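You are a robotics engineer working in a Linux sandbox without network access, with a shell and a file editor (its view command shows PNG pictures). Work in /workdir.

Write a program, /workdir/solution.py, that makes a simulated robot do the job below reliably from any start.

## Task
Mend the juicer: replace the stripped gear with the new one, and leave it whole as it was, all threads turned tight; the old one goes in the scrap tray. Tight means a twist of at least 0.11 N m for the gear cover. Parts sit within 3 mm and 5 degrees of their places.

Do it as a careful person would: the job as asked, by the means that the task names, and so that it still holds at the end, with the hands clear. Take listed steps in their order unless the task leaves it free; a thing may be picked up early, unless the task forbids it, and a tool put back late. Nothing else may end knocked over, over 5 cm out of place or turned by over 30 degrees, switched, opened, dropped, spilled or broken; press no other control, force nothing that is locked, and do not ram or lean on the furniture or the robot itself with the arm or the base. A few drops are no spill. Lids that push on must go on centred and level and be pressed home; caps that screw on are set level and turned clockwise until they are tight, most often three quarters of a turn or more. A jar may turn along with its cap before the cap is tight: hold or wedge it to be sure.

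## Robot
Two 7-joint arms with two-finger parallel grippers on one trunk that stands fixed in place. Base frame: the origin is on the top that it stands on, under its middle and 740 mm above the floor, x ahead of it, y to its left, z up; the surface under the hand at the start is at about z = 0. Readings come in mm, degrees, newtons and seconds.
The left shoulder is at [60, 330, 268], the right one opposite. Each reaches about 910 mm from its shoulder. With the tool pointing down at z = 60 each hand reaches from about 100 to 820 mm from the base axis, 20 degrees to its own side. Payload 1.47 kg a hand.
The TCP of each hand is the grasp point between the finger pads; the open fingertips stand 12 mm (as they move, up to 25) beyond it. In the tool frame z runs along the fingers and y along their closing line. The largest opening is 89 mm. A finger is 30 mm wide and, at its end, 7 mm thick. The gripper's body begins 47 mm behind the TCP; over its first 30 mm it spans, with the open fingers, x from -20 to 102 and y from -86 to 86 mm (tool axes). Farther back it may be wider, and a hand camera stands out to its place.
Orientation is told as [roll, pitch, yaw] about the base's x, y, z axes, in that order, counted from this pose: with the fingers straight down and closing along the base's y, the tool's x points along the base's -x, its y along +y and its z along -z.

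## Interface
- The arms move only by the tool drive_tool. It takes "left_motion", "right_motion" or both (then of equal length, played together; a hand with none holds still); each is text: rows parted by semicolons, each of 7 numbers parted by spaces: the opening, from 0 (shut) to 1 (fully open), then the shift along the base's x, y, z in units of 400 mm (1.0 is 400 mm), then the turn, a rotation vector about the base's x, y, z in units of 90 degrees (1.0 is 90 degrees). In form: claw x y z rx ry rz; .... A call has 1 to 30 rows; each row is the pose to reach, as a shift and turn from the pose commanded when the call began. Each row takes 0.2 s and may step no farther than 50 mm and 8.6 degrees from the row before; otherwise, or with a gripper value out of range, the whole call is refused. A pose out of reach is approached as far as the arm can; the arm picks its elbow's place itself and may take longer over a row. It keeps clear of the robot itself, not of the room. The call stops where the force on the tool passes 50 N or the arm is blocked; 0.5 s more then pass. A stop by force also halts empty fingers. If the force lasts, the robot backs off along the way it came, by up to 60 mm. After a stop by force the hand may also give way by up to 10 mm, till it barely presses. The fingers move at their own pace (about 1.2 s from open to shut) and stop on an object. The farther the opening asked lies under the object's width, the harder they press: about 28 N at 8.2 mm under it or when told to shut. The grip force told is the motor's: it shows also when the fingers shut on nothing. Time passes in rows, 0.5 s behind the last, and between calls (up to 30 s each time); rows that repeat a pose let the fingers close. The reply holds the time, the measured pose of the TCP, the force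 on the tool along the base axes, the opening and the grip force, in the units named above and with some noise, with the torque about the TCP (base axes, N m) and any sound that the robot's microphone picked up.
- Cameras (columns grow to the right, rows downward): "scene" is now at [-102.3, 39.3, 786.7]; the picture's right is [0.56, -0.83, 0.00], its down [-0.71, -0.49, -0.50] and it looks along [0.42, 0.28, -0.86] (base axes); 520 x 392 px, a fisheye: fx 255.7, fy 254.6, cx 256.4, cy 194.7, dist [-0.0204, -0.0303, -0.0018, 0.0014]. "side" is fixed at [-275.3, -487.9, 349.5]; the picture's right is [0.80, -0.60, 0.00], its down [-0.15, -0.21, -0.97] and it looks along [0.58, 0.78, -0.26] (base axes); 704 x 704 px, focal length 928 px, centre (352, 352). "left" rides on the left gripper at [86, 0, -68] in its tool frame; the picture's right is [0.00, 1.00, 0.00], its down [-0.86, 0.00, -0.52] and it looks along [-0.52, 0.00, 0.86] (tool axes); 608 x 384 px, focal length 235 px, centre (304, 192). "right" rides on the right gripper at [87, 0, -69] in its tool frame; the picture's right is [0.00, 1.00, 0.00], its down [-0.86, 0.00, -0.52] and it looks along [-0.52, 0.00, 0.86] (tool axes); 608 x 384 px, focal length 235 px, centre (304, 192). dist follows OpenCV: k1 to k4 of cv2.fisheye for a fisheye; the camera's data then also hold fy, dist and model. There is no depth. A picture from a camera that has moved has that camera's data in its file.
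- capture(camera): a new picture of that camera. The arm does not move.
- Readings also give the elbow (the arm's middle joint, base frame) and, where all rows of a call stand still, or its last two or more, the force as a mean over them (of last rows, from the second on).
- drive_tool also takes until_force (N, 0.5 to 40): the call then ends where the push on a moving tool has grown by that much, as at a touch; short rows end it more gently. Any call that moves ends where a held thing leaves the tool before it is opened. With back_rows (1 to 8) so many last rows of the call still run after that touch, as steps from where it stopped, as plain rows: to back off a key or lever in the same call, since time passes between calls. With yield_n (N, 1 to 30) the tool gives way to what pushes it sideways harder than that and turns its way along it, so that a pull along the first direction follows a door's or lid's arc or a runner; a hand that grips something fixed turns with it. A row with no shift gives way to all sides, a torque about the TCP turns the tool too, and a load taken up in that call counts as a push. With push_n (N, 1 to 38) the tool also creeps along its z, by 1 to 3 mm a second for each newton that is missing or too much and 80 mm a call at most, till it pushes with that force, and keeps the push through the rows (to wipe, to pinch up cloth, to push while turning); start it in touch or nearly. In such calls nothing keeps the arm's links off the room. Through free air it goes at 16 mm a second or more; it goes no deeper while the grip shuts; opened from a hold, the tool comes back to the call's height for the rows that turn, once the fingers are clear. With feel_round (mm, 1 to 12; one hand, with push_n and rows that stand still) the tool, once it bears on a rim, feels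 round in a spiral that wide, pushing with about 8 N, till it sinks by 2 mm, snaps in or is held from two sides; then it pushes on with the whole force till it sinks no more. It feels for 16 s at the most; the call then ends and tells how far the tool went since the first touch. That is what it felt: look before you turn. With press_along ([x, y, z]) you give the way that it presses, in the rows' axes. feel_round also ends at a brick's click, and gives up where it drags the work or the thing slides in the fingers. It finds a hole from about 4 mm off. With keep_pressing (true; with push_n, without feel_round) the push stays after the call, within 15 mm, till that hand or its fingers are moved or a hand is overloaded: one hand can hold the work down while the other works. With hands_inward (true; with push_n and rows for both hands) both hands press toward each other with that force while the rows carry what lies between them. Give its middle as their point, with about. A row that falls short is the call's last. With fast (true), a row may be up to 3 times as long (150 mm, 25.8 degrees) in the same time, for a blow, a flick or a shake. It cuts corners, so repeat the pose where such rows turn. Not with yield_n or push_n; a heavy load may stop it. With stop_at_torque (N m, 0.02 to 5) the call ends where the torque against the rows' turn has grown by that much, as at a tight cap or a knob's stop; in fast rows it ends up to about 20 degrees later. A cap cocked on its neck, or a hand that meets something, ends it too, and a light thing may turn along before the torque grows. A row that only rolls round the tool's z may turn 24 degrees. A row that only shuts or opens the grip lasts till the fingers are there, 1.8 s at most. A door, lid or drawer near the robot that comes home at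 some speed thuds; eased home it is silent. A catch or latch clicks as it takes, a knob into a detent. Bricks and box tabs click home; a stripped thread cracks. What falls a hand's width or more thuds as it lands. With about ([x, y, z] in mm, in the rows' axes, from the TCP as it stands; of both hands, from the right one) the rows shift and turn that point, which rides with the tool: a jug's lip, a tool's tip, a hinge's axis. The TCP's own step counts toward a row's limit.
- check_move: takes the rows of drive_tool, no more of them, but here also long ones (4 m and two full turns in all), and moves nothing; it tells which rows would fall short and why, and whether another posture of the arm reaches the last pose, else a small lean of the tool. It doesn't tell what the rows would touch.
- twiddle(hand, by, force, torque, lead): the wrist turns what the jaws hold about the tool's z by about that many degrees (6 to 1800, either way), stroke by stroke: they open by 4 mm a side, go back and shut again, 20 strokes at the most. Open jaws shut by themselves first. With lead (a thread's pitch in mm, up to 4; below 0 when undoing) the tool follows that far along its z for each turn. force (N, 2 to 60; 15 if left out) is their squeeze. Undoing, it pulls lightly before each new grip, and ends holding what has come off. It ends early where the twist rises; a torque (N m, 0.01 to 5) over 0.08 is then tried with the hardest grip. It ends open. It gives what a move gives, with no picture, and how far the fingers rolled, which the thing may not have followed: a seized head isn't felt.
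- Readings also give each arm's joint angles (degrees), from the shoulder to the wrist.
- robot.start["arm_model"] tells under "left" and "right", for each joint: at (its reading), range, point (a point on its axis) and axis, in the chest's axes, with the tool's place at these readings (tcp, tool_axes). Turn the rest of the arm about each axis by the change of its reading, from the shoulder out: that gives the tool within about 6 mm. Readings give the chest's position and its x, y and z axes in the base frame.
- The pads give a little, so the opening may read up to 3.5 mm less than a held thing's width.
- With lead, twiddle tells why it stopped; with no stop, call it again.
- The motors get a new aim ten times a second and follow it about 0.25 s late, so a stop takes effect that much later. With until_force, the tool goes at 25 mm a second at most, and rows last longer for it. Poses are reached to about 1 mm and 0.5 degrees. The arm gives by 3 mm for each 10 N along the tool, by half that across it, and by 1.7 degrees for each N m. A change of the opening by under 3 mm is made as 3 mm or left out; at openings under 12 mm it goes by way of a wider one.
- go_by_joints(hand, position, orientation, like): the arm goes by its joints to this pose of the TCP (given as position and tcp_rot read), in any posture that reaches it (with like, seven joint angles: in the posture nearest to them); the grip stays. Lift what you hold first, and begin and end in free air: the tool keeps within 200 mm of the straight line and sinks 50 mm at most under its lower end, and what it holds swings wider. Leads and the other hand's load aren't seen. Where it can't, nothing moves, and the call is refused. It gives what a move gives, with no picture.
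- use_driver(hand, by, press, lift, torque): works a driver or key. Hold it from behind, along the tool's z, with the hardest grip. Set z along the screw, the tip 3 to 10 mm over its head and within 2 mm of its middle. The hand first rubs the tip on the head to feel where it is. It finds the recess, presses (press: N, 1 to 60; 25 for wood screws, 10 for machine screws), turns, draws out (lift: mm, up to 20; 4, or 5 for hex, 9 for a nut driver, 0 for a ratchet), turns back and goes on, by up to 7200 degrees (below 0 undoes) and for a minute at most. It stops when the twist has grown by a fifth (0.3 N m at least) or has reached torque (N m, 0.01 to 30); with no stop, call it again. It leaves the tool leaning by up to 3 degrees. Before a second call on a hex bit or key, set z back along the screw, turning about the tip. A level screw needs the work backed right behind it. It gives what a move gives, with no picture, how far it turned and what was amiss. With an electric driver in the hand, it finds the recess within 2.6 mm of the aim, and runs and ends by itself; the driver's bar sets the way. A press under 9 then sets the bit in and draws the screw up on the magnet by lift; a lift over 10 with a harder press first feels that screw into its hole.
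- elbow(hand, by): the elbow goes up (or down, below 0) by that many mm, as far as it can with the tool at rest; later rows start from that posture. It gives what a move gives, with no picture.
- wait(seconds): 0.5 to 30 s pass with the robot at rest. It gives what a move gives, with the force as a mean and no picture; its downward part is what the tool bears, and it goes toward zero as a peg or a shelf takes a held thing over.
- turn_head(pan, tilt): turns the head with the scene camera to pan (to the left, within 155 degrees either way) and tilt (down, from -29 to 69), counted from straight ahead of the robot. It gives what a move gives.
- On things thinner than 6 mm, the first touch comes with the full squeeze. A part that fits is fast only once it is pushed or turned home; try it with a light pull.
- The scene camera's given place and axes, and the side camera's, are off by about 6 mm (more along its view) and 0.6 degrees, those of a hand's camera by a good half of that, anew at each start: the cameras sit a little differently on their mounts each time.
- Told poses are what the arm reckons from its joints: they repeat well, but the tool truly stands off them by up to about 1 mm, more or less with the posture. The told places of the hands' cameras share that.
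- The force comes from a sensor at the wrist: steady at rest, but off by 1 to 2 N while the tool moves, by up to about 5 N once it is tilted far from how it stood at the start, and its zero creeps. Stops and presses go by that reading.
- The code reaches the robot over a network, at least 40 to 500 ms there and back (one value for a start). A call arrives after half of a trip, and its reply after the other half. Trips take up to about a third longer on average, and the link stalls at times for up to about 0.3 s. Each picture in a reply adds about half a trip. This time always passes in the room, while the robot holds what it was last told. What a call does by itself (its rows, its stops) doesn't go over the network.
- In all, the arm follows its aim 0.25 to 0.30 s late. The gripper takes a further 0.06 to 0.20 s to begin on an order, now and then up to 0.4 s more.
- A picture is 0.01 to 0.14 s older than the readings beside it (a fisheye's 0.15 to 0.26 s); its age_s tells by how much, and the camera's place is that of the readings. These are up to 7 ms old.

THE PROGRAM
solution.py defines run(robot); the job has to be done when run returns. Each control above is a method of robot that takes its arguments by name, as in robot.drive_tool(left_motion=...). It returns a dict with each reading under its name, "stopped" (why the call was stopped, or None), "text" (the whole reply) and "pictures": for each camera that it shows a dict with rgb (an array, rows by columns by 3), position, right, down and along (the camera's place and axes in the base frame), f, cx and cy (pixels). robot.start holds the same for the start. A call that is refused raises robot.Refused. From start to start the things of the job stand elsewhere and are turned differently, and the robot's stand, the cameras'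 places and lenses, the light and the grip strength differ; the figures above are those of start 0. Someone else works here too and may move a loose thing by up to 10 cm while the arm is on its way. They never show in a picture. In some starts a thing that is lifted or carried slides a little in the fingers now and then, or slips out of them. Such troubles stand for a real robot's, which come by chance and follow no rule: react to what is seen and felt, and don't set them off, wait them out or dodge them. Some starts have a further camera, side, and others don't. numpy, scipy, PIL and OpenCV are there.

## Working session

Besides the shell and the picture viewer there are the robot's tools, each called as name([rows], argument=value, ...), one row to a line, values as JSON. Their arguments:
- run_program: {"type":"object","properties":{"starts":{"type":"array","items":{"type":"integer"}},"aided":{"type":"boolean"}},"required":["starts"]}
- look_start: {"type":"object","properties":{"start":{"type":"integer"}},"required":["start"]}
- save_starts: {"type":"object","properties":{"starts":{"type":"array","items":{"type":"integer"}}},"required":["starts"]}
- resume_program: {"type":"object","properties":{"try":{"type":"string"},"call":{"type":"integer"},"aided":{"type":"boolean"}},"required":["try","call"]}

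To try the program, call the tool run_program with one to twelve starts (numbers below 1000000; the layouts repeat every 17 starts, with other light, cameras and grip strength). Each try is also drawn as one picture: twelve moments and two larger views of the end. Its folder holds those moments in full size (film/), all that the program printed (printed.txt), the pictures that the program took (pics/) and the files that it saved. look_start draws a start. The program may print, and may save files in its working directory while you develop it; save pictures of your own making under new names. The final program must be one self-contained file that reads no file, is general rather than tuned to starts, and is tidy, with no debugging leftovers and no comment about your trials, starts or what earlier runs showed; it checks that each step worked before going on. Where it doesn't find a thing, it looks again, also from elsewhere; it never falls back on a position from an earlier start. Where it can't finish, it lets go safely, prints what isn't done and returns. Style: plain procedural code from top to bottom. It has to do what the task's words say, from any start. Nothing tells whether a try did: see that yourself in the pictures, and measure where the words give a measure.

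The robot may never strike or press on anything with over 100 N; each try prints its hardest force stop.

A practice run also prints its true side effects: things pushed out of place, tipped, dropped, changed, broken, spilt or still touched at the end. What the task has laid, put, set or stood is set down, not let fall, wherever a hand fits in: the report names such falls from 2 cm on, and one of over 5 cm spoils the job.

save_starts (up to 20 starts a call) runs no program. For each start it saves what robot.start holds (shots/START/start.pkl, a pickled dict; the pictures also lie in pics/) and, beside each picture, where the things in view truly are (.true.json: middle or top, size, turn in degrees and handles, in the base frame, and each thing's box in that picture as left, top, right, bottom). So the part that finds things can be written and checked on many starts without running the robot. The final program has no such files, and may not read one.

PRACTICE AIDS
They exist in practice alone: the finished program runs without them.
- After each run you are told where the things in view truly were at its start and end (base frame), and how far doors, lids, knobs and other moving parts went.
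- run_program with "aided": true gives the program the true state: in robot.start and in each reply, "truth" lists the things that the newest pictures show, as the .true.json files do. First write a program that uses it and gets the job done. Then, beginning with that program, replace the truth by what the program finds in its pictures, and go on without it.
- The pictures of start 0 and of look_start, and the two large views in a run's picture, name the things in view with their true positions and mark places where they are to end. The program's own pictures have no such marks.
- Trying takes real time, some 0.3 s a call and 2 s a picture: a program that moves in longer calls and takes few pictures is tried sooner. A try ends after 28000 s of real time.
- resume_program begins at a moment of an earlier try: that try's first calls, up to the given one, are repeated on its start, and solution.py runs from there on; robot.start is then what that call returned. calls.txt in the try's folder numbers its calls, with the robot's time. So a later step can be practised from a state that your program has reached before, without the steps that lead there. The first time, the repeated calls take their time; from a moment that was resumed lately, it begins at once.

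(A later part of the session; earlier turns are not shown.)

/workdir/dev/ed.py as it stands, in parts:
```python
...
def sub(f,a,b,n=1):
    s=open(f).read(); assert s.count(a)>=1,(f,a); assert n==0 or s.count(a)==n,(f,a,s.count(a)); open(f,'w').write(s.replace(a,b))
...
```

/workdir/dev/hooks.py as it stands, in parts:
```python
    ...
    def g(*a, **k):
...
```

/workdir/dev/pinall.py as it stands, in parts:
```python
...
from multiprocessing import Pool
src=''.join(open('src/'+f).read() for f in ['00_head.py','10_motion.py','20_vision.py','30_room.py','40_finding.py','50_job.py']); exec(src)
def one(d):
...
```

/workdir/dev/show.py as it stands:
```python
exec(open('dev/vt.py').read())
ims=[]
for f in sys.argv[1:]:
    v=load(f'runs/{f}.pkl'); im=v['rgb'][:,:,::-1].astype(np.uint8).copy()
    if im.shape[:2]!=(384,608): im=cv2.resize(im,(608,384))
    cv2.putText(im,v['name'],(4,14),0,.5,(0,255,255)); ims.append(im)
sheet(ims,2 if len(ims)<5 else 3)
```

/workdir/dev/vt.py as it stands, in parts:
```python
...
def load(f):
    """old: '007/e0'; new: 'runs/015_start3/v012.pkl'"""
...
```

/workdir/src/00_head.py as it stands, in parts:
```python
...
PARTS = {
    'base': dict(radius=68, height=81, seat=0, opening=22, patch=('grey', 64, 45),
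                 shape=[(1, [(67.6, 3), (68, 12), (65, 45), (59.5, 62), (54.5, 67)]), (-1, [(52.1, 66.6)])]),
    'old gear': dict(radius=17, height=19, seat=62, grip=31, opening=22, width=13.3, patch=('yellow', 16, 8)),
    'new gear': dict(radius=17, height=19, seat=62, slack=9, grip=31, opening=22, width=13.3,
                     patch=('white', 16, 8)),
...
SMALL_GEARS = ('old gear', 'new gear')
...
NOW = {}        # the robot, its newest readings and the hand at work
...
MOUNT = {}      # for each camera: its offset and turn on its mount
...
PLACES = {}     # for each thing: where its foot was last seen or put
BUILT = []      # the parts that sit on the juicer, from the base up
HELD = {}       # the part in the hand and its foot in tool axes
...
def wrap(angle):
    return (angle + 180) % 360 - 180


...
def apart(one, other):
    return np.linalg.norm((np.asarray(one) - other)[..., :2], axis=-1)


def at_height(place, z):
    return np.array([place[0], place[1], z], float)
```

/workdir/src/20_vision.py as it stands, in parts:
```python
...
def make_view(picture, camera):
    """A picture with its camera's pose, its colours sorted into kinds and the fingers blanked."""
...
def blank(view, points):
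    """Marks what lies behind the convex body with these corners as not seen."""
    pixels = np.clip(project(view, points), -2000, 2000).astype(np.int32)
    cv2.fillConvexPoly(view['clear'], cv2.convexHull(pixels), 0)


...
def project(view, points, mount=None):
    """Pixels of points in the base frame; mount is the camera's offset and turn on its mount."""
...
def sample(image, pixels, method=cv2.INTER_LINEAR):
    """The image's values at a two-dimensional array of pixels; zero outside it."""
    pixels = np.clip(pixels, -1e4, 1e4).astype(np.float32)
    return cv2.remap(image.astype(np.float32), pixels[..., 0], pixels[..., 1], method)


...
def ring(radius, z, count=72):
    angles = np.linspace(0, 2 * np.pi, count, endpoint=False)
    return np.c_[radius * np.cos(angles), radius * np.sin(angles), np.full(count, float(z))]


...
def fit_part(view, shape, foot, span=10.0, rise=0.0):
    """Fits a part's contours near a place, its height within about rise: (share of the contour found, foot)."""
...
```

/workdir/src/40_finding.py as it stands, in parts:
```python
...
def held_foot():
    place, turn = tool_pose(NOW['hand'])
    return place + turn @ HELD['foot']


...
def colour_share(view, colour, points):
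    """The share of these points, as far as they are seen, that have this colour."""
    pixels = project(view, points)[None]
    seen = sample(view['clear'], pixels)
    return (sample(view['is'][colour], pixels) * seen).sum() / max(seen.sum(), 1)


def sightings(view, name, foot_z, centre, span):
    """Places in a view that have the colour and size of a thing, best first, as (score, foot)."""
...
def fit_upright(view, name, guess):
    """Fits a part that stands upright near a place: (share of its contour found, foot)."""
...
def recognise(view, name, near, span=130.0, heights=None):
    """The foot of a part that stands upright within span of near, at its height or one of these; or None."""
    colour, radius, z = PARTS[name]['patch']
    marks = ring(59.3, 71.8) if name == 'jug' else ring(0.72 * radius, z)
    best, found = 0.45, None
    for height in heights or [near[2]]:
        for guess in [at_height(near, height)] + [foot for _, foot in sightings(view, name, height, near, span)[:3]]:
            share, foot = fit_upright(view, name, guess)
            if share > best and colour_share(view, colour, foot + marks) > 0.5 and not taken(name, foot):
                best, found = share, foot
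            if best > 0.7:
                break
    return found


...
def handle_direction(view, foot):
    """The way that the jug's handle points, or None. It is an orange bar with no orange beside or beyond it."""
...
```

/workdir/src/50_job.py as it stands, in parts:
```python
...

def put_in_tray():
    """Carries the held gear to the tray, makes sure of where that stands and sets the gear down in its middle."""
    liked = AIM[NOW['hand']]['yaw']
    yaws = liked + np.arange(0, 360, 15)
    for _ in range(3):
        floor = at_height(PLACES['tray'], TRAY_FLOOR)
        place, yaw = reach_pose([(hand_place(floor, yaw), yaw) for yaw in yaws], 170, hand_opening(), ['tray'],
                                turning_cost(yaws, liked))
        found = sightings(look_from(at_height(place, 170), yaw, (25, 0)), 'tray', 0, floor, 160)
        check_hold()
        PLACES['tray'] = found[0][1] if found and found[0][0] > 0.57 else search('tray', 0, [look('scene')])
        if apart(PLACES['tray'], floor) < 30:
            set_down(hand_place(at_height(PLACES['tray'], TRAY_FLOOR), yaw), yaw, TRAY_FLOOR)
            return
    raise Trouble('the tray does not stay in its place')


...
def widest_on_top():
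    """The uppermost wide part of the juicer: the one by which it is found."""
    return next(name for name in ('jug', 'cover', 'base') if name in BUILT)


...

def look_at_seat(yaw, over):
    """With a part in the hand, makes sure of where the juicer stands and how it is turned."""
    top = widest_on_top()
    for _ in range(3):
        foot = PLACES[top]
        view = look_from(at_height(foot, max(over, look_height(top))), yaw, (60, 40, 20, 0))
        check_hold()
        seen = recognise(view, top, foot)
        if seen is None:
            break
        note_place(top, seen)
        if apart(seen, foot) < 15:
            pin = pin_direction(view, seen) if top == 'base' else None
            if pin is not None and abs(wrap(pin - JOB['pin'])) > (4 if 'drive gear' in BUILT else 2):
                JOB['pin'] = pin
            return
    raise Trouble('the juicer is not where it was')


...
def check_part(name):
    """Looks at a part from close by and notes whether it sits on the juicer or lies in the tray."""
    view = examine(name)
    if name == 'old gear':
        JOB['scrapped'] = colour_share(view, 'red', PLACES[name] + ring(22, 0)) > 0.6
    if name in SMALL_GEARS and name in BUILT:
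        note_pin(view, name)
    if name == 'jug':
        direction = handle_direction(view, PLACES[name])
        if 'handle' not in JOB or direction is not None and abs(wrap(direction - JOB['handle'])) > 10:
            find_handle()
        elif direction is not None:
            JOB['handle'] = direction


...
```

run_program(starts=[207,209,102,103,104,105,106,107,108,109,110,111], aided=true)

```text
start 207: the program ran to its end; ended at 433 s after 302 calls; force stops 0; side effects: none; picture: runs/038_start207/film.png
truly, at the start (base frame, mm): juicer base middle [241.0, 227.0, 40.0], turned -93.0 degrees; new gear middle [142.0, 119.0, 10.0], turned -168.0 degrees; juice jug middle [240.0, 216.0, 115.0], turned -93.0 degrees; strainer middle [241.0, 227.0, 147.0], turned -93.0 degrees; juicing cone middle [241.0, 227.0, 165.0], turned -93.0 degrees; gear cover middle [241.0, 227.0, 87.0], turned -93.0 degrees; press scrap top [185.0, -50.0, 4.0], turned -90.0 degrees; juicer leaflet middle [482.0, 534.0, 133.0], turned -87.0 degrees; scrap tray middle [185.0, -50.0, 13.0], turned -90.0 degrees
truly, at the end (base frame, mm): juicer base middle [241.0, 227.0, 40.0], turned -93.0 degrees; new gear middle [239.0, 193.0, 72.0], turned 132.0 degrees; juice jug middle [241.0, 216.0, 115.0], turned -94.0 degrees; strainer middle [242.0, 227.0, 147.0], turned -94.0 degrees; juicing cone middle [241.0, 227.0, 165.0], turned -93.0 degrees; gear cover middle [241.0, 227.0, 87.0], turned -81.0 degrees; stripped gear middle [190.0, -56.0, 13.0], turned -93.0 degrees; press scrap top [185.0, -50.0, 4.0], turned -90.0 degrees; scrap tray middle [185.0, -50.0, 13.0], turned -90.0 degrees; juicer leaflet middle [482.0, 534.0, 133.0], turned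 -87.0 degrees
Done. The gear cover took a twist of 0.16 N m.
end 302 calls 40 pics 686 s real; cpu 15

start 209: the program ran to its end; ended at 510 s after 335 calls; force stops 0; side effects: none; picture: runs/038_start209/film.png
truly, at the start (base frame, mm): juicer base middle [335.0, -194.0, 40.0], turned 77.0 degrees; new gear middle [284.0, -51.0, 10.0], turned 12.0 degrees; juice jug middle [338.0, -184.0, 115.0], turned 77.0 degrees; strainer middle [335.0, -194.0, 147.0], turned 77.0 degrees; juicing cone middle [335.0, -194.0, 165.0], turned 77.0 degrees; gear cover middle [335.0, -194.0, 87.0], turned 77.0 degrees; press scrap top [148.0, -77.0, 4.0], turned -136.0 degrees; juicer leaflet middle [246.0, -584.0, 133.0], turned 124.0 degrees; scrap tray middle [148.0, -77.0, 13.0], turned -136.0 degrees
truly, at the end (base frame, mm): juicer base middle [335.0, -194.0, 40.0], turned 76.0 degrees; new gear middle [343.0, -161.0, 72.0], turned -4.0 degrees; juice jug middle [338.0, -184.0, 115.0], turned 76.0 degrees; strainer middle [336.0, -194.0, 147.0], turned 76.0 degrees; juicing cone middle [335.0, -195.0, 165.0], turned -173.0 degrees; gear cover middle [335.0, -194.0, 87.0], turned -78.0 degrees; stripped gear middle [149.0, -83.0, 14.0], turned 106.0 degrees; press scrap top [148.0, -77.0, 4.0], turned -136.0 degrees; scrap tray middle [148.0, -77.0, 13.0], turned -136.0 degrees; juicer leaflet middle [241.0, -586.0, 133.0], turned 125.0 degrees
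#153 !! move new gear base/grip new gear the fingers did not come down round the new gear
#210 !! move cover base/lift the cover left the fingers
Done. The gear cover took a twist of 0.16 N m.
end 335 calls 47 pics 837 s real; cpu 17

start 102: the program ran to its end; ended at 606 s after 310 calls; force stops 0; side effects: none; picture: runs/038_start102/film.png
truly, at the start (base frame, mm): juicer base middle [310.0, 192.0, 40.0], turned -115.0 degrees; new gear middle [165.0, 159.0, 10.0], turned -47.0 degrees; juice jug middle [306.0, 182.0, 115.0], turned -115.0 degrees; strainer middle [310.0, 192.0, 147.0], turned -115.0 degrees; juicing cone middle [310.0, 192.0, 165.0], turned -115.0 degrees; gear cover middle [310.0, 192.0, 87.0], turned -115.0 degrees; press scrap top [185.0, -50.0, 4.0], turned -90.0 degrees; juicer leaflet middle [464.0, 534.0, 133.0], turned -85.0 degrees; scrap tray middle [185.0, -50.0, 13.0], turned -90.0 degrees; ring gear middle [220.0, -200.0, 29.0], turned -90.0 degrees
truly, at the end (base frame, mm): juicer base middle [310.0, 192.0, 40.0], turned -115.0 degrees; new gear middle [296.0, 161.0, 72.0], turned 58.0 degrees; juice jug middle [306.0, 182.0, 115.0], turned -115.0 degrees; strainer middle [311.0, 192.0, 147.0], turned -115.0 degrees; juicing cone middle [311.0, 192.0, 165.0], turned -115.0 degrees; gear cover middle [310.0, 192.0, 87.0], turned -67.0 degrees; stripped gear middle [183.0, -48.0, 13.0], turned -175.0 degrees; press scrap top [185.0, -50.0, 4.0], turned -90.0 degrees; scrap tray middle [185.0, -50.0, 13.0], turned -90.0 degrees; juicer leaflet middle [464.0, 534.0, 133.0], turned -85.0 degrees
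Done. The gear cover took a twist of 0.16 N m.
end 310 calls 40 pics 863 s real; cpu 16

start 103: the program ran to its end; ended at 441 s after 307 calls; force stops 0; side effects: none; picture: runs/038_start103/film.png
truly, at the start (base frame, mm): juicer base middle [284.0, 180.0, 40.0], turned -60.0 degrees; new gear middle [43.0, 108.0, 10.0], turned 102.0 degrees; juice jug middle [289.0, 171.0, 115.0], turned -60.0 degrees; strainer middle [284.0, 180.0, 147.0], turned -60.0 degrees; juicing cone middle [284.0, 180.0, 165.0], turned -60.0 degrees; gear cover middle [284.0, 180.0, 87.0], turned -60.0 degrees; press scrap top [185.0, -50.0, 4.0], turned -90.0 degrees; juicer leaflet middle [546.0, 422.0, 133.0], turned -90.0 degrees; scrap tray middle [185.0, -50.0, 13.0], turned -90.0 degrees
truly, at the end (base frame, mm): juicer base middle [284.0, 180.0, 40.0], turned -60.0 degrees; juice jug middle [289.0, 171.0, 115.0], turned -60.0 degrees; strainer middle [284.0, 181.0, 147.0], turned -60.0 degrees; juicing cone middle [284.0, 181.0, 165.0], turned -60.0 degrees; gear cover middle [284.0, 180.0, 87.0], turned -8.0 degrees; stripped gear middle [184.0, -49.0, 14.0], turned -120.0 degrees; press scrap top [185.0, -50.0, 4.0], turned -90.0 degrees; scrap tray middle [185.0, -50.0, 13.0], turned -90.0 degrees; juicer leaflet middle [546.0, 422.0, 133.0], turned -90.0 degrees
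Done. The gear cover took a twist of 0.17 N m.
end 307 calls 41 pics 704 s real; cpu 16

start 104: the program ran to its end; ended at 553 s after 356 calls; force stops 0; side effects: none; picture: runs/038_start104/film.png
truly, at the start (base frame, mm): juicer base middle [403.0, -263.0, 40.0], turned -134.0 degrees; new gear middle [151.0, -245.0, 10.0], turned 99.0 degrees; juice jug middle [396.0, -271.0, 115.0], turned -134.0 degrees; strainer middle [403.0, -263.0, 147.0], turned -134.0 degrees; juicing cone middle [403.0, -263.0, 165.0], turned -134.0 degrees; gear cover middle [403.0, -263.0, 87.0], turned -134.0 degrees; press scrap top [235.0, -400.0, 4.0], turned -90.0 degrees; ring gear middle [270.0, -550.0, 29.0], turned -90.0 degrees; planet carrier middle [315.0, -610.0, 23.0], turned -90.0 degrees; juicer leaflet middle [577.0, 110.0, 133.0], turned -106.0 degrees; wear plate middle [225.0, -610.0, 23.0], turned -90.0 degrees; nylon planet gear middle [320.0, -680.0, 19.0], turned -90.0 degrees; gear board middle [270.0, -640.0, 12.0], turned 0.0 degrees; nylon planet gear middle [270.0, -680.0, 19.0], turned -90.0 degrees; scrap tray middle [235.0, -400.0, 13.0], turned -90.0 degrees; steel planet gear middle [320.0, -730.0, 19.0], turned -90.0 degrees
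truly, at the end (base frame, mm): juicer base middle [403.0, -263.0, 40.0], turned -134.0 degrees; new gear middle [380.0, -287.0, 72.0], turned 105.0 degrees; juice jug middle [396.0, -271.0, 115.0], turned -134.0 degrees; strainer middle [404.0, -263.0, 147.0], turned -134.0 degrees; juicing cone middle [404.0, -263.0, 165.0], turned -134.0 degrees; gear cover middle [403.0, -263.0, 87.0], turned -90.0 degrees; stripped gear middle [231.0, -399.0, 14.0], turned -134.0 degrees; press scrap top [235.0, -400.0, 4.0], turned -90.0 degrees; scrap tray middle [235.0, -400.0, 13.0], turned -90.0 degrees; ring gear middle [270.0, -550.0, 29.0], turned -90.0 degrees; planet carrier middle [315.0, -610.0, 23.0], turned -90.0 degrees; juicer leaflet middle [577.0, 110.0, 133.0], turned -106.0 degrees
Done. The gear cover took a twist of 0.18 N m.
end 356 calls 49 pics 823 s real; cpu 18

start 105: the program ran to its end; ended at 549 s after 301 calls; force stops 0; side effects: none; picture: runs/038_start105/film.png
truly, at the start (base frame, mm): juicer base middle [241.0, 227.0, 40.0], turned -93.0 degrees; new gear middle [142.0, 119.0, 10.0], turned -168.0 degrees; juice jug middle [240.0, 216.0, 115.0], turned -93.0 degrees; strainer middle [241.0, 227.0, 147.0], turned -93.0 degrees; juicing cone middle [241.0, 227.0, 165.0], turned -93.0 degrees; gear cover middle [241.0, 227.0, 87.0], turned -93.0 degrees; press scrap top [185.0, -50.0, 4.0], turned -90.0 degrees; juicer leaflet middle [483.0, 534.0, 133.0], turned -87.0 degrees; scrap tray middle [185.0, -50.0, 13.0], turned -90.0 degrees
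truly, at the end (base frame, mm): juicer base middle [241.0, 227.0, 40.0], turned -93.0 degrees; new gear middle [239.0, 193.0, 72.0], turned 132.0 degrees; juice jug middle [241.0, 216.0, 115.0], turned -93.0 degrees; strainer middle [241.0, 227.0, 147.0], turned -93.0 degrees; juicing cone middle [241.0, 227.0, 165.0], turned -93.0 degrees; gear cover middle [241.0, 227.0, 87.0], turned -85.0 degrees; stripped gear middle [190.0, -47.0, 14.0], turned -93.0 degrees; press scrap top [185.0, -50.0, 4.0], turned -90.0 degrees; scrap tray middle [185.0, -50.0, 13.0], turned -90.0 degrees; juicer leaflet middle [483.0, 534.0, 133.0], turned -87.0 degrees
Done. The gear cover took a twist of 0.16 N m.
end 301 calls 40 pics 814 s real; cpu 15

start 106: the program ran to its end; ended at 596 s after 312 calls; force stops 0; side effects: none; picture: runs/038_start106/film.png
truly, at the start (base frame, mm): juicer base middle [311.0, 186.0, 40.0], turned -97.0 degrees; new gear middle [144.0, 164.0, 10.0], turned -107.0 degrees; juice jug middle [310.0, 175.0, 115.0], turned -97.0 degrees; strainer middle [311.0, 186.0, 147.0], turned -97.0 degrees; juicing cone middle [311.0, 186.0, 165.0], turned -97.0 degrees; gear cover middle [311.0, 186.0, 87.0], turned -97.0 degrees; press scrap top [185.0, -50.0, 4.0], turned -90.0 degrees; juicer leaflet middle [422.0, 544.0, 133.0], turned -85.0 degrees; scrap tray middle [185.0, -50.0, 13.0], turned -90.0 degrees; ring gear middle [220.0, -200.0, 29.0], turned -90.0 degrees; planet carrier middle [265.0, -260.0, 23.0], turned -90.0 degrees
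truly, at the end (base frame, mm): juicer base middle [312.0, 186.0, 40.0], turned -97.0 degrees; new gear middle [307.0, 153.0, 72.0], turned -92.0 degrees; juice jug middle [310.0, 175.0, 115.0], turned -98.0 degrees; strainer middle [312.0, 186.0, 147.0], turned -98.0 degrees; juicing cone middle [312.0, 187.0, 165.0], turned -98.0 degrees; gear cover middle [312.0, 186.0, 87.0], turned -48.0 degrees; stripped gear middle [184.0, -48.0, 14.0], turned -157.0 degrees; press scrap top [185.0, -50.0, 4.0], turned -90.0 degrees; scrap tray middle [185.0, -50.0, 13.0], turned -90.0 degrees; juicer leaflet middle [422.0, 544.0, 133.0], turned -85.0 degrees
Done. The gear cover took a twist of 0.19 N m.
end 312 calls 41 pics 830 s real; cpu 16

start 107: the program ran to its end; ended at 512 s after 300 calls; force stops 0; side effects: none; picture: runs/038_start107/film.png
truly, at the start (base frame, mm): juicer base middle [335.0, -194.0, 40.0], turned 77.0 degrees; new gear middle [284.0, -51.0, 10.0], turned 12.0 degrees; juice jug middle [338.0, -184.0, 115.0], turned 77.0 degrees; strainer middle [335.0, -194.0, 147.0], turned 77.0 degrees; juicing cone middle [335.0, -194.0, 165.0], turned 77.0 degrees; gear cover middle [335.0, -194.0, 87.0], turned 77.0 degrees; press scrap top [148.0, -77.0, 4.0], turned -136.0 degrees; juicer leaflet middle [246.0, -584.0, 133.0], turned 124.0 degrees; scrap tray middle [148.0, -77.0, 13.0], turned -136.0 degrees
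truly, at the end (base frame, mm): juicer base middle [335.0, -194.0, 40.0], turned 76.0 degrees; new gear middle [343.0, -162.0, 72.0], turned -18.0 degrees; juice jug middle [338.0, -184.0, 115.0], turned 76.0 degrees; strainer middle [335.0, -195.0, 147.0], turned 76.0 degrees; juicing cone middle [335.0, -195.0, 165.0], turned 2.0 degrees; gear cover middle [335.0, -194.0, 87.0], turned -70.0 degrees; stripped gear middle [150.0, -76.0, 13.0], turned 106.0 degrees; press scrap top [148.0, -77.0, 4.0], turned -136.0 degrees; scrap tray middle [148.0, -77.0, 13.0], turned -136.0 degrees; juicer leaflet middle [241.0, -586.0, 133.0], turned 125.0 degrees
Done. The gear cover took a twist of 0.18 N m.
end 300 calls 39 pics 849 s real; cpu 16

start 108: the program ran to its end; ended at 267 s after 225 calls; force stops 0; side effects: none; picture: runs/038_start108/film.png
truly, at the start (base frame, mm): juicer base middle [310.0, -61.0, 40.0], turned 74.0 degrees; new gear middle [332.0, -243.0, 10.0], turned 148.0 degrees; juice jug middle [313.0, -51.0, 115.0], turned 74.0 degrees; strainer middle [310.0, -61.0, 147.0], turned 74.0 degrees; juicing cone middle [310.0, -61.0, 165.0], turned 74.0 degrees; gear cover middle [310.0, -61.0, 87.0], turned 74.0 degrees; press scrap top [165.0, 46.0, 4.0], turned -142.0 degrees; scrap tray middle [165.0, 46.0, 13.0], turned -142.0 degrees
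truly, at the end (base frame, mm): juicer base middle [310.0, -61.0, 40.0], turned 74.0 degrees; new gear middle [332.0, -243.0, 10.0], turned 148.0 degrees; drive gear middle [310.0, -61.0, 122.0], turned 74.0 degrees; juice jug middle [489.0, -100.0, 26.0], turned 74.0 degrees; strainer middle [486.0, -110.0, 58.0], turned 74.0 degrees; juicing cone middle [199.0, -155.0, 26.0], turned 74.0 degrees; gear cover middle [310.0, -61.0, 87.0], turned 74.0 degrees; press scrap top [165.0, 46.0, 4.0], turned -142.0 degrees; scrap tray middle [165.0, 46.0, 13.0], turned -142.0 degrees
#8 !! survey/calibrate jug/examine jug the jug is not where it was
#22 !! survey/search jug 89 the jug is nowhere to be seen
#61 !! move jug table/grip jug/over_handle the handle of the jug is not where it was
#76 !! move jug table/grip jug/over_handle the handle of the jug is not where it was
#91 !! move jug table/grip jug/over_handle the handle of the jug is not where it was
#106 !! move jug table/grip jug/over_handle the handle of the jug is not where it was
#121 !! move jug table/grip jug/over_handle the handle of the jug is not where it was
#136 !! move jug table/grip jug/over_handle the handle of the jug is not where it was
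#151 !! move jug table/grip jug/over_handle the handle of the jug is not where it was
Stopped because the hand cannot get there.
Not done: the stripped gear is not in the scrap tray.
Not done: not fitted or not tight: new gear, cover, jug, cone.
end 225 calls 65 pics 384 s real; cpu 23

start 109: the program ran to its end; ended at 511 s after 306 calls; force stops 0; side effects: none; picture: runs/038_start109/film.png
truly, at the start (base frame, mm): juicer base middle [277.0, 204.0, 40.0], turned -111.0 degrees; new gear middle [104.0, -53.0, 10.0], turned -28.0 degrees; juice jug middle [273.0, 194.0, 115.0], turned -111.0 degrees; strainer middle [277.0, 204.0, 147.0], turned -111.0 degrees; juicing cone middle [277.0, 204.0, 165.0], turned -111.0 degrees; gear cover middle [277.0, 204.0, 87.0], turned -111.0 degrees; press scrap top [235.0, -200.0, 4.0], turned -90.0 degrees; juicer leaflet middle [528.0, 364.0, 133.0], turned -76.0 degrees
truly, at the end (base frame, mm): juicer base middle [277.0, 204.0, 40.0], turned -111.0 degrees; new gear middle [264.0, 173.0, 72.0], turned 61.0 degrees; juice jug middle [272.0, 194.0, 115.0], turned -112.0 degrees; strainer middle [276.0, 205.0, 147.0], turned -112.0 degrees; juicing cone middle [277.0, 204.0, 165.0], turned -110.0 degrees; gear cover middle [277.0, 204.0, 87.0], turned -64.0 degrees; stripped gear middle [238.0, -193.0, 14.0], turned -111.0 degrees; press scrap top [235.0, -200.0, 4.0], turned -90.0 degrees; juicer leaflet middle [528.0, 364.0, 133.0], turned -76.0 degrees
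Done. The gear cover took a twist of 0.19 N m.
end 306 calls 40 pics 803 s real; cpu 15

start 110: the program ran to its end; ended at 517 s after 303 calls; force stops 0; side effects: none; picture: runs/038_start110/film.png
truly, at the start (base frame, mm): juicer base middle [244.0, 287.0, 40.0], turned -67.0 degrees; new gear middle [261.0, 21.0, 10.0], turned 69.0 degrees; juice jug middle [248.0, 277.0, 115.0], turned -67.0 degrees; strainer middle [244.0, 287.0, 147.0], turned -67.0 degrees; juicing cone middle [244.0, 287.0, 165.0], turned -67.0 degrees; gear cover middle [244.0, 287.0, 87.0], turned -67.0 degrees; press scrap top [157.0, 24.0, 4.0], turned -80.0 degrees
truly, at the end (base frame, mm): juicer base middle [244.0, 287.0, 40.0], turned -67.0 degrees; new gear middle [257.0, 255.0, 72.0], turned 92.0 degrees; juice jug middle [248.0, 277.0, 115.0], turned -68.0 degrees; strainer middle [244.0, 287.0, 147.0], turned -68.0 degrees; juicing cone middle [244.0, 287.0, 165.0], turned -67.0 degrees; gear cover middle [244.0, 287.0, 87.0], turned -176.0 degrees; stripped gear middle [163.0, 21.0, 14.0], turned -66.0 degrees; press scrap top [157.0, 24.0, 4.0], turned -80.0 degrees; juicer leaflet middle [543.0, 430.0, 133.0], turned -105.0 degrees; scrap tray middle [157.0, 24.0, 13.0], turned -80.0 degrees
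Done. The gear cover took a twist of 0.19 N m.
end 303 calls 40 pics 834 s real; cpu 16

start 111: the program ran to its end; ended at 457 s after 309 calls; force stops 0; side effects: none; picture: runs/038_start111/film.png
truly, at the start (base frame, mm): juicer base middle [279.0, 275.0, 40.0], turned -154.0 degrees; new gear middle [165.0, 118.0, 10.0], turned -96.0 degrees; juice jug middle [270.0, 271.0, 115.0], turned -154.0 degrees; strainer middle [279.0, 275.0, 147.0], turned -154.0 degrees; juicing cone middle [279.0, 275.0, 165.0], turned -154.0 degrees; gear cover middle [279.0, 275.0, 87.0], turned -154.0 degrees; press scrap top [143.0, -11.0, 4.0], turned -10.0 degrees; juicer leaflet middle [526.0, 362.0, 133.0], turned -89.0 degrees; drill leaflet middle [539.0, -520.0, 133.0], turned -90.0 degrees; nylon planet gear middle [270.0, -330.0, 19.0], turned -90.0 degrees; steel planet gear middle [270.0, -380.0, 19.0], turned -90.0 degrees; planet carrier middle [265.0, -260.0, 23.0], turned -90.0 degrees
truly, at the end (base frame, mm): juicer base middle [279.0, 275.0, 40.0], turned -154.0 degrees; new gear middle [249.0, 260.0, 72.0], turned -66.0 degrees; juice jug middle [269.0, 270.0, 115.0], turned -154.0 degrees; strainer middle [279.0, 275.0, 147.0], turned -154.0 degrees; juicing cone middle [279.0, 275.0, 165.0], turned -155.0 degrees; gear cover middle [279.0, 275.0, 87.0], turned -135.0 degrees; stripped gear middle [148.0, -13.0, 13.0], turned -156.0 degrees; press scrap top [143.0, -11.0, 4.0], turned -10.0 degrees; juicer leaflet middle [526.0, 362.0, 133.0], turned -89.0 degrees; scrap tray middle [143.0, -11.0, 13.0], turned -10.0 degrees
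Done. The gear cover took a twist of 0.18 N m.
end 309 calls 42 pics 745 s real; cpu 15
```

```bash
cd /workdir && grep -nE "^ *(>|<|!!)|capture" runs/038_start108/log.txt | cut -c1-130 | head -90; python dev/show.py 038_start108/v001 038_start108/v002 038_start108/v003 038_start108/v012 038_start108/v020 038_start108/v022
```

```text
1:> survey 
2:   > search jug 89
3:   < search jug 89 = [307.6 -61.0 89.0] 
4:   > park right
13:   #3 capture v000
14:   > calibrate jug
15:      > examine jug
19:         #6 capture v001
20:         < recognise jug [307.6 -61.0 89.0] = None 
22:         #8 capture v002
23:         < recognise jug [307.6 -61.0 89.0] 200 = None 
24:         !! Trouble('the jug is not where it was')
25:   > search jug 89
26:      > look_round 
28:         #10 capture v003
29:         #11 capture v004
30:      < look_round  = ({..} {..}) 
31:      > look_round 
34:         #14 capture v005
35:         #15 capture v006
36:      < look_round  = ({..} {..}) 
37:      > look_round 
40:         #18 capture v007
41:         #19 capture v008
42:      < look_round  = ({..} {..}) 
43:      > look_round 
45:         #21 capture v009
46:         #22 capture v010
47:      < look_round  = ({..} {..}) 
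48:      !! Trouble('the jug is nowhere to be seen')
49:   > search jug 89
50:   < search jug 89 = [330.5 -61.0 89.0] 
51:   #23 capture v011
52:   > calibrate jug
53:      > examine jug
57:         #26 capture v012
58:         < recognise jug [330.5 -61.0 89.0] = [318.5 -63.5 89.0] err [8.5 -2.5]
59:      < examine jug = {..} 
61:      #28 capture v013
63:      #30 capture v014
65:      #32 capture v015
67:      #34 capture v016
69:      #36 capture v017
70:   < calibrate [2.6 4.0 -5.4 0.6 -0.0 -0.3]
71:   > find_handle 
75:      #39 capture v018
76:      < handle_direction [312.1 -61.9 89.0] = 73.27 
80:      #42 capture v019
81:      < handle_direction [312.1 -61.9 89.0] = 73.11 
82:   < find_handle  = {..} 
83:   > search new gear 0
84:   < search new gear 0 = [335.5 -243.5 0.0] 
85:   > search tray 0
86:   < search tray 0 = [169.4 48.1 0.0] 
87:> move cone table
88:   > grip cone
89:      > examine cone
93:         #45 capture v020
94:         < recognise cone [312.1 -61.9 139.0] = [312.2 -62.1 139.0] err [2.2 -1.1]
95:      < examine cone = {..} 
99:   > lift 
102:   > put_aside 
105:      > set_down [200.0 -155.0 28.4] -0.45 0.00
110:         > let_go 0.00
114:   > check_part cone
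115:      > examine cone
119:         #57 capture v021
120:         < recognise cone [200.4 -155.6 0.0] = [200.4 -156.1 -0.0] err [1.4 -1.1]
121:      < examine cone = {..} 
122:> move jug table
123:   > grip jug
124:      > over_handle 
129:         #61 capture v022
131:         < recognise jug [312.1 -61.9 89.0] = None 
132:         !! Trouble('the handle of the jug is not where it was')
133:> recover jug
134:   > free_the_hand 
137:   > find_again jug
138:   > check_part jug
139:      > examine jug
143:         #66 capture v023
144:         < recognise jug [312.1 -61.9 89.0] = [312.2 -61.8 89.0] err [2.2 -0.8]
145:      < examine jug = {..} 
146:      < handle_direction [312.2 -61.8 89.0] = 73.11 
147:      > find_handle 
151:         #69 capture v024
152:         < handle_direction [312.2 -61.8 89.0] = 73.55 
156:         #72 capture v025
157:         < handle_direction [312.2 -61.8 89.0] = 73.48 
158:      < find_handle  = {..} 
```

View /workdir/pics/a.png

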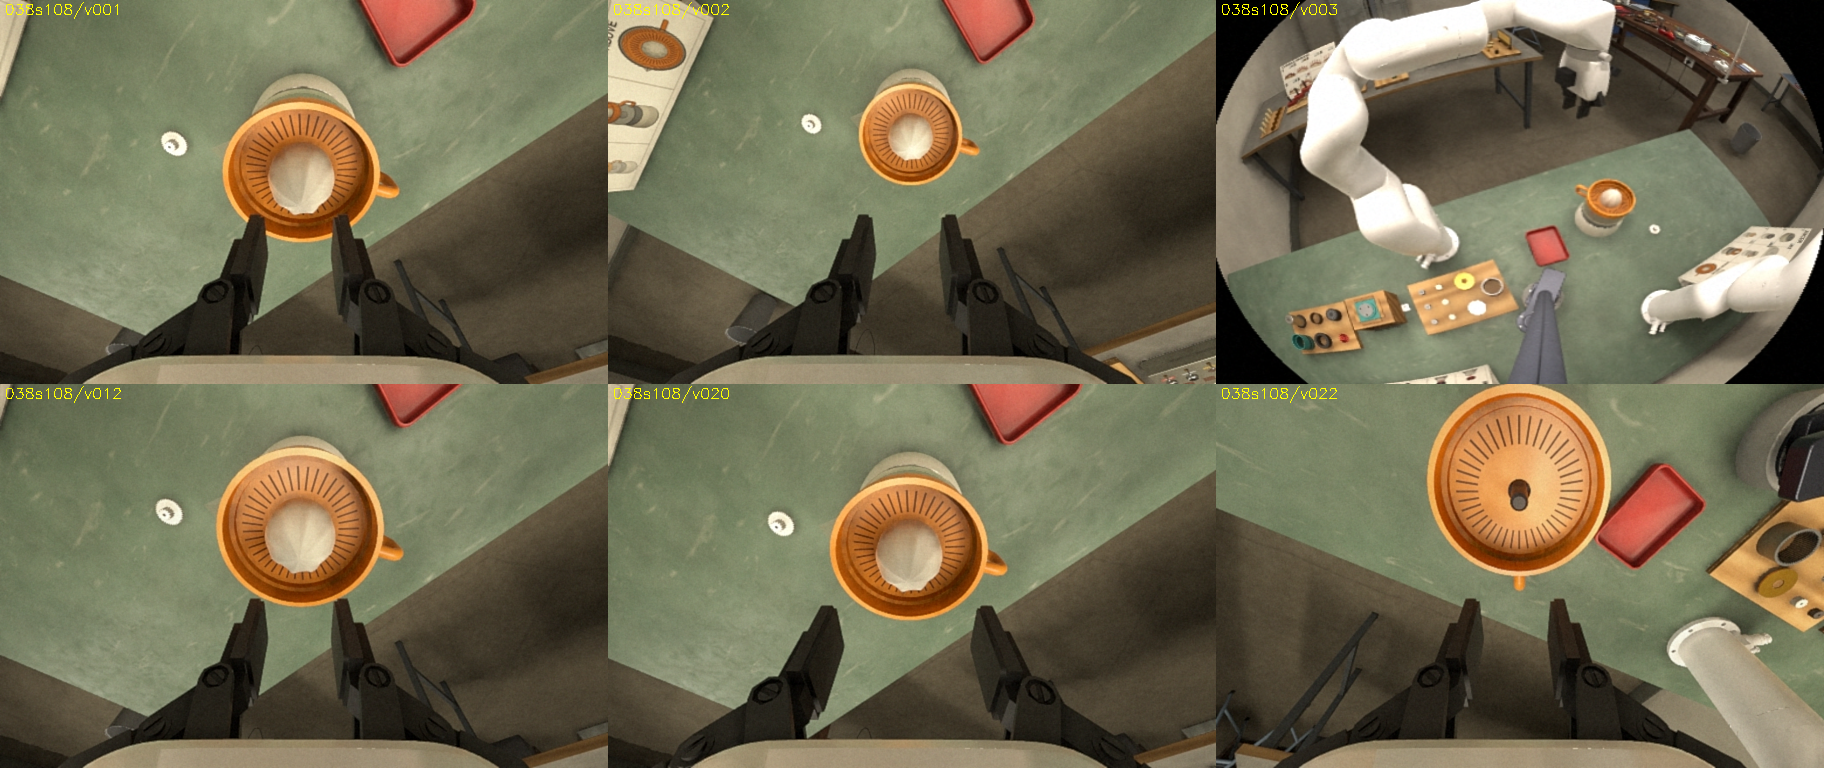

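```bash
cd /workdir && cat dev/vt.py; cat > dev/t10.py <<'E'
exec(open('dev/vt.py').read())
for f in sys.argv[1:]:
    v=load(f'runs/{f}.pkl'); p=pickle.load(open(f'runs/{f}.pkl','rb'))
    t=[t for t in p['truth'] if t['name']=='strainer'][0]; foot=np.r_[t['centre'][:2],89.]
    sh,ft=fit_upright(v,'jug',foot)
    px=project(v,ft+ring(59.3,71.8))[None]
    print(f,'share %.2f'%sh,np.round(ft-foot,1),'rim orange %.2f'%colour_share(v,'orange',ft+ring(59.3,71.8)),'rgb',np.median(sample(v['rgb'],px)[0],0),[ (r,z,round(colour_share(v,'orange',ft+ring(r,z)),2)) for r,z in ((50,60),(44,55),(40,52))], 'mount',np.round(p['mount'],1))
E
python dev/t10.py 038_start108/v00{1,2} 038_start108/v0{12,13,14,15,16,17,22,23}
```

```text
import pickle,sys,glob,json
for f in ['00_head','10_motion','20_vision','30_room','40_finding']: exec(open(f'/workdir/src/{f}.py').read())
CAL0=np.load('/workdir/dev/cal0.npy')[:6]
MOUNT.update(scene=np.zeros(6),left=np.zeros(6),right=CAL0)
def load(f):
    """old: '007/e0'; new: 'runs/015_start3/v012.pkl'"""
    if f.endswith('.pkl'):
        d=pickle.load(open(f,'rb')); NOW.update(d['now']); cam=d['camera']
        v=make_view(d['pic'],cam); v['dev']=d; BUILT[:]=d.get('built',[]); MOUNT[cam]=d['mount']; v['name']=f.split('/')[-2][:3]+'s'+f.split('/')[-2].split('start')[1]+'/'+f.split('/')[-1][:-4]
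    else:
        d=pickle.load(open('runs/'+f.replace('/','_start0/')+'.pkl','rb')); NOW.update(d['r']); MOUNT['right']=CAL0
        v=make_view(d['pic'],'right'); v['name']=f
    v['truth']={t['name']:t for t in d['truth'] or []}
    return v
def draw(v,shape,foot,size=230,sc=2,mask=True):
    im=v['rgb'][:,:,::-1].astype(np.uint8).copy()
    if mask: im[v['clear']==0,0]=90
    im=cv2.resize(im,None,fx=sc,fy=sc,interpolation=cv2.INTER_CUBIC)
    P,_,_=outline(v,shape,foot); px=project(v,foot+P)
    for u in px: cv2.circle(im,tuple(int(k) for k in np.round((u+.5)*sc-.5)),1,(255,0,255),-1)
    c=(px.min(0)+px.max(0))/2*sc; c=np.clip(c,size*0.6,[im.shape[1]-size*.6,im.shape[0]-size*.6])
    im=cv2.getRectSubPix(im,(size*2,size*2),(int(c[0])+.5,int(c[1])+.5)); cv2.putText(im,v['name'],(4,14),0,.5,(0,255,255)); return im
def sheet(ims,cols=4,out='pics/a.png'):
    while len(ims)%cols: ims.append(ims[0]*0)
    cv2.imwrite(out,np.vstack([np.hstack(ims[i:i+cols]) for i in range(0,len(ims),cols)]))
038_start108/v001 share 0.97 [ 2.6 -3.3 -0. ] rim orange 0.42 rgb [199.77393 155.5332  101.98828] [(50, 60, np.float32(1.0)), (44, 55, np.float32(1.0)), (40, 52, np.float32(0.94))] mount [0. 0. 0. 0. 0. 0.]
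038_start108/v002 share 0.75 [ 3.2 -2.5 -0. ] rim orange 0.20 rgb [239.02344 186.00732 109.11914] [(50, 60, np.float32(1.0)), (44, 55, np.float32(1.0)), (40, 52, np.float32(1.0))] mount [0. 0. 0. 0. 0. 0.]
038_start108/v012 share 0.92 [ 3.4 -3.7 -0. ] rim orange 0.17 rgb [188.57324 153.31982 100.01318] [(50, 60, np.float32(1.0)), (44, 55, np.float32(1.0)), (40, 52, np.float32(1.0))] mount [0. 0. 0. 0. 0. 0.]
038_start108/v013 share 0.88 [ 2.7 -3.7 -0. ] rim orange 0.32 rgb [180.29639 146.41211  94.61035] [(50, 60, np.float32(1.0)), (44, 55, np.float32(1.0)), (40, 52, np.float32(1.0))] mount [0. 0. 0. 0. 0. 0.]
038_start108/v014 share 0.89 [ 2.8 -3.6 -0. ] rim orange 0.31 rgb [192.03906 153.34375  98.49219] [(50, 60, np.float32(1.0)), (44, 55, np.float32(1.0)), (40, 52, np.float32(1.0))] mount [0. 0. 0. 0. 0. 0.]
038_start108/v015 share 0.89 [ 2.3 -0.3 -0. ] rim orange 0.20 rgb [239.46875 188.73926 107.90332] [(50, 60, np.float32(1.0)), (44, 55, np.float32(1.0)), (40, 52, np.float32(1.0))] mount [0. 0. 0. 0. 0. 0.]
038_start108/v016 share 0.87 [ 6.  -2.8 -0. ] rim orange 0.01 rgb [245.55957 213.53613 145.55957] [(50, 60, np.float32(0.93)), (44, 55, np.float32(0.93)), (40, 52, np.float32(0.94))] mount [0. 0. 0. 0. 0. 0.]
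038_start108/v017 share 0.92 [ 4.3 -0.1 -0. ] rim orange 0.27 rgb [210.90479 146.9502   90.22656] [(50, 60, np.float32(1.0)), (44, 55, np.float32(1.0)), (40, 52, np.float32(0.9))] mount [0. 0. 0. 0. 0. 0.]
038_start108/v022 share 1.00 [ 1.8 -0.8  0. ] rim orange 0.49 rgb [243.82031 191.38184 120.66797] [(50, 60, np.float32(1.0)), (44, 55, np.float32(1.0)), (40, 52, np.float32(0.98))] mount [ 2.6  4.  -5.4  0.6 -0.  -0.3]
038_start108/v023 share 0.93 [ 2.2 -0.8  0. ] rim orange 0.85 rgb [225.50781 157.39062  76.41162] [(50, 60, np.float32(1.0)), (44, 55, np.float32(1.0)), (40, 52, np.float32(1.0))] mount [ 2.6  4.  -5.4  0.6 -0.  -0.3]
```

```bash
cd /workdir && python - <<'E'
exec(open('dev/ed.py').read())
sub(F,"    marks = ring(59.3, 71.8) if name == 'jug' else ring(0.72 * radius, z)\n","    marks = ring(0.72 * radius, z)\n")
E
cat > dev/stress.py <<'E'
import sys,pickle,glob,numpy as np,cv2,collections
from multiprocessing import Pool
src=''.join(open('src/'+f).read() for f in ['00_head.py','10_motion.py','20_vision.py','30_room.py','40_finding.py','50_job.py']); exec(src)
cv2.setNumThreads(1)
TRUE = {'base': 'juicer base', 'old gear': 'stripped gear', 'new gear': 'new gear', 'drive gear': 'drive gear', 'cover': 'gear cover', 'jug': 'strainer', 'cone': 'juicing cone', 'tray': 'scrap tray'}
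MODS={'same':(1,1,1),'bright':(1.3,1.3,1.3),'dark':(.6,.6,.6),'warm':(1.12,1,.88),'cold':(.9,1,1.12)}
mods=sys.argv[1].split(',')
def one(d):
    out=[]
    for f in sorted(glob.glob(d+'/v*.pkl')):
        p=pickle.load(open(f,'rb'))
        if not p['stack'] or p['camera']=='scene': continue
        st=p['stack'][-1]; T={t['name']:t for t in p['truth'] or [] if 'centre' in t}
        for m in mods:
            NOW.update(p['now']); MOUNT[p['camera']]=p['mount']; PLACES.clear(); PLACES.update(p['places']); BUILT[:]=p['built']; HELD.clear(); HELD.update(p['held'])
            pic=dict(p['pic']); pic['rgb']=np.clip(np.asarray(pic['rgb'],float)*MODS[m],0,255).round()
            v=make_view(pic,p['camera'])
            if HELD:
                part=PARTS[HELD['name']]; blank(v, held_foot() + np.vstack([ring(part['radius'] + 8, z, 24) for z in (-8, part['height'])]))
            def rec(name,tag,near=None):
                t=T.get(TRUE[name]); near=PLACES[name] if near is None else near
                if not t or t['tilt']>3 or apart(t['centre'],near)>60: return
                foot=recognise(v,name,near)
                out.append((tag+' '+name+(' up' if name in BUILT else '')+('' if p['mount'].any() else ' raw'),m,np.nan if foot is None else apart(foot,t['centre']),f[5:-4])); return foot
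            def han(foot):
                t=T.get('juice jug')
                if foot is None or not t: return
                h=handle_direction(v,foot); out.append(('handle '+st[:9],m,np.nan if h is None else abs(wrap(h-t['yaw'])),f[5:-4]))
            if st.startswith('examine'):
                name=st[8:].strip(); foot=rec(name,'ex')
                if name=='old gear' and foot is not None and 'check' in p['stack'][-2]:
                    out.append(('scrapped',m,0 if colour_share(v,'red',foot+ring(22,0))>.6 else np.nan,f[5:-4]))
                if name in SMALL_GEARS and name in BUILT: rec('base','pin')
            elif st.startswith('over_handle'): han(rec('jug','oh'))
            elif st.startswith('find_handle'): han(PLACES['jug'])
            elif st.startswith('look_at_seat'): rec(widest_on_top(),'seat')
            elif st.startswith('put_in_tray') and 'scrap tray' in T:
                s=sightings(v,'tray',0,at_height(PLACES['tray'],4),160); out.append(('tray',m,apart(s[0][1],T['scrap tray']['centre'])/5 if s and s[0][0]>.57 else np.nan,f[5:-4]))
            elif st.startswith('regrip') and 'gear cover' in T:
                sh,foot=fit_part(v,PARTS['cover']['shape'],PLACES['cover'],6.,2.); out.append(('regrip',m,apart(foot,T['gear cover']['centre']) if sh>=.5 else np.nan,f[5:-4]))
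    return out
ds=sorted(sum([glob.glob('runs/%s'%a) for a in sys.argv[2:]],[]))
res=collections.defaultdict(list)
for o in Pool(12).imap_unordered(one,ds):
    for k,m,e,f in o: res[k,m].append((e,f))
for k in sorted({k for k,m in res}):
    line='%-22s n %3d'%(k,len(res[k,mods[0]])); bad=[]
    for m in mods:
        r=res[k,m]; e=np.array([x[0] for x in r]); lim=12 if 'raw' in k else 3
        line+=' | %s miss %d off %d'%(m,np.isnan(e).sum(),(e>lim).sum())
        bad+=['%s:%s'%(m,x[1].replace('_start','s')) for x in r if not x[0]<=lim][:3]
    print(line); 
    if bad: print('      ',' '.join(bad))
E
nproc; time OMP_NUM_THREADS=1 python dev/stress.py same,bright,dark,warm,cold '031_*' '038_*'
```

```text
2
ex base up             n   2 | same miss 0 off 0 | bright miss 0 off 0 | dark miss 0 off 0 | warm miss 0 off 0 | cold miss 0 off 0
ex cone                n  47 | same miss 0 off 0 | bright miss 0 off 0 | dark miss 0 off 0 | warm miss 5 off 0 | cold miss 0 off 0
       warm:031s98/v010 warm:031s98/v036 warm:031s95/v036
ex cone up             n  47 | same miss 0 off 0 | bright miss 0 off 0 | dark miss 0 off 0 | warm miss 8 off 0 | cold miss 0 off 0
       warm:031s98/v009 warm:031s98/v038 warm:031s95/v009
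ex cover               n  48 | same miss 0 off 0 | bright miss 0 off 0 | dark miss 0 off 0 | warm miss 1 off 0 | cold miss 0 off 0
       warm:038s106/v030
ex cover up            n  46 | same miss 0 off 0 | bright miss 0 off 0 | dark miss 0 off 0 | warm miss 1 off 0 | cold miss 0 off 0
       warm:031s95/v033
ex drive gear          n  46 | same miss 0 off 0 | bright miss 0 off 0 | dark miss 0 off 0 | warm miss 3 off 0 | cold miss 0 off 0
       warm:031s98/v025 warm:038s106/v020 warm:038s106/v027
ex drive gear up       n  46 | same miss 0 off 0 | bright miss 0 off 0 | dark miss 0 off 0 | warm miss 1 off 0 | cold miss 0 off 0
       warm:031s98/v027
ex jug                 n  25 | same miss 0 off 0 | bright miss 0 off 0 | dark miss 0 off 0 | warm miss 0 off 0 | cold miss 0 off 0
ex jug up              n  31 | same miss 0 off 0 | bright miss 0 off 0 | dark miss 0 off 0 | warm miss 0 off 0 | cold miss 0 off 0
ex jug up raw          n  26 | same miss 0 off 0 | bright miss 0 off 0 | dark miss 0 off 0 | warm miss 0 off 0 | cold miss 0 off 0
ex new gear            n  27 | same miss 0 off 0 | bright miss 0 off 0 | dark miss 0 off 0 | warm miss 3 off 0 | cold miss 0 off 0
       warm:031s98/v022 warm:031s95/v022 warm:038s102/v023
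ex new gear raw        n   1 | same miss 0 off 0 | bright miss 0 off 0 | dark miss 0 off 0 | warm miss 0 off 0 | cold miss 0 off 0
ex new gear up         n  23 | same miss 0 off 0 | bright miss 0 off 0 | dark miss 0 off 0 | warm miss 1 off 0 | cold miss 0 off 0
       warm:031s98/v024
ex old gear            n  23 | same miss 0 off 0 | bright miss 0 off 0 | dark miss 0 off 0 | warm miss 0 off 0 | cold miss 0 off 0
ex old gear up         n  23 | same miss 0 off 0 | bright miss 0 off 0 | dark miss 0 off 0 | warm miss 0 off 0 | cold miss 0 off 0
ex old gear up raw     n   1 | same miss 0 off 0 | bright miss 0 off 0 | dark miss 0 off 0 | warm miss 0 off 0 | cold miss 0 off 0
handle find_hand       n  74 | same miss 6 off 0 | bright miss 13 off 6 | dark miss 6 off 0 | warm miss 6 off 1 | cold miss 6 off 0
       same:031s99/v007 same:031s99/v009 same:031s100/v008 bright:031s98/v007 bright:031s99/v007 bright:031s99/v009 dark:031s99/v007 dark:031s99/v009 dark:031s100/v008 warm:031s99/v007 warm:031s99/v009 warm:031s100/v008 cold:031s99/v007 cold:031s99/v009 cold:031s100/v008
handle over_hand       n  55 | same miss 0 off 0 | bright miss 0 off 0 | dark miss 0 off 0 | warm miss 1 off 0 | cold miss 0 off 0
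       warm:031s98/v011
oh jug                 n  23 | same miss 0 off 0 | bright miss 0 off 0 | dark miss 0 off 0 | warm miss 0 off 0 | cold miss 0 off 0
oh jug up              n  32 | same miss 0 off 0 | bright miss 0 off 0 | dark miss 0 off 0 | warm miss 0 off 0 | cold miss 0 off 0
pin base up            n  46 | same miss 0 off 0 | bright miss 0 off 0 | dark miss 0 off 0 | warm miss 1 off 0 | cold miss 0 off 0
       warm:038s102/v020
pin base up raw        n   1 | same miss 0 off 0 | bright miss 0 off 0 | dark miss 0 off 0 | warm miss 0 off 0 | cold miss 0 off 0
regrip                 n 134 | same miss 0 off 0 | bright miss 0 off 0 | dark miss 0 off 0 | warm miss 0 off 0 | cold miss 0 off 0
scrapped               n  23 | same miss 0 off 0 | bright miss 0 off 0 | dark miss 0 off 0 | warm miss 0 off 0 | cold miss 0 off 0
seat base up           n  69 | same miss 0 off 0 | bright miss 0 off 0 | dark miss 0 off 0 | warm miss 6 off 0 | cold miss 0 off 0
       warm:031s98/v023 warm:031s95/v023 warm:038s102/v030
seat jug up            n  23 | same miss 0 off 0 | bright miss 0 off 0 | dark miss 0 off 0 | warm miss 0 off 0 | cold miss 0 off 0
tray                   n  23 | same miss 0 off 0 | bright miss 0 off 0 | dark miss 0 off 0 | warm miss 0 off 0 | cold miss 0 off 0
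real	3m49.961s
user	7m14.134s
sys	0m17.226s
```

```bash
cd /workdir && cat > dev/tints.py <<'E'
import glob,cv2,numpy as np,collections
seen={}
for d in sorted(glob.glob('runs/*_start*'))+sorted(glob.glob('shots/*')):
    s=d.split('start')[-1].split('/')[-1]
    for cam in ('left','right','scene'):
        fs=sorted(glob.glob(d+'/pics/*_%s.png'%cam))
        if len(fs)>len(seen.get((s,cam),[])): seen[s,cam]=fs
R=[]
for (s,cam),fs in seen.items():
    T=[]
    for f in fs[::max(1,len(fs)//3)]:
        sm=cv2.GaussianBlur(cv2.imread(f)[...,::-1].astype(np.float32),(0,0),1.5)[::3,::3]; lg=np.log(sm+4)
        t=np.dstack([lg[...,1]-lg[...,0],lg[...,1]-lg[...,2],lg.mean(2)]); g=(t[...,0]+t[...,1])/2
        ok=(sm[...,1]>30)&(t[...,0]>-.3)&(abs(t[...,0]-t[...,1])<.6)
        lv=np.percentile(g[ok],92)
        for _ in range(4): c=ok&(abs(g-lv)<.04); lv=g[c].mean()
        if c.mean()>.08: T.append(np.median(t[c],0))
    if T: R.append((s,cam,*np.median(T,0)))
A=np.array([r[2:] for r in R]); print(len(A))
for n,x in (('G-R',A[:,0]),('G-B',A[:,1]),('diff',A[:,1]-A[:,0]),('light',A[:,2])): print(n,np.round(np.percentile(x,[0,1,5,50,95,99,100]),3),'sd %.3f'%x.std())
for i in np.argsort(A[:,0]-A[:,1])[:6]: print(R[i][:2],np.round(A[i],2))
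E
python dev/tints.py
```

```text
441
G-R [-0.033  0.005  0.025  0.091  0.154  0.182  0.355] sd 0.040
G-B [0.079 0.1   0.127 0.19  0.256 0.274 0.315] sd 0.039
diff [-0.276 -0.061 -0.019  0.101  0.221  0.254  0.337] sd 0.073
light [3.996 4.128 4.208 4.431 4.681 4.833 4.87 ] sd 0.149
('121', 'scene') [-0.02  0.31  4.3 ]
('27', 'left') [-0.03  0.28  4.4 ]
('1', 'right') [-0.01  0.26  4.38]
('38', 'left') [0.   0.26 4.29]
('21', 'scene') [0.01 0.27 4.33]
('20', 'left') [0.02 0.27 4.32]
```

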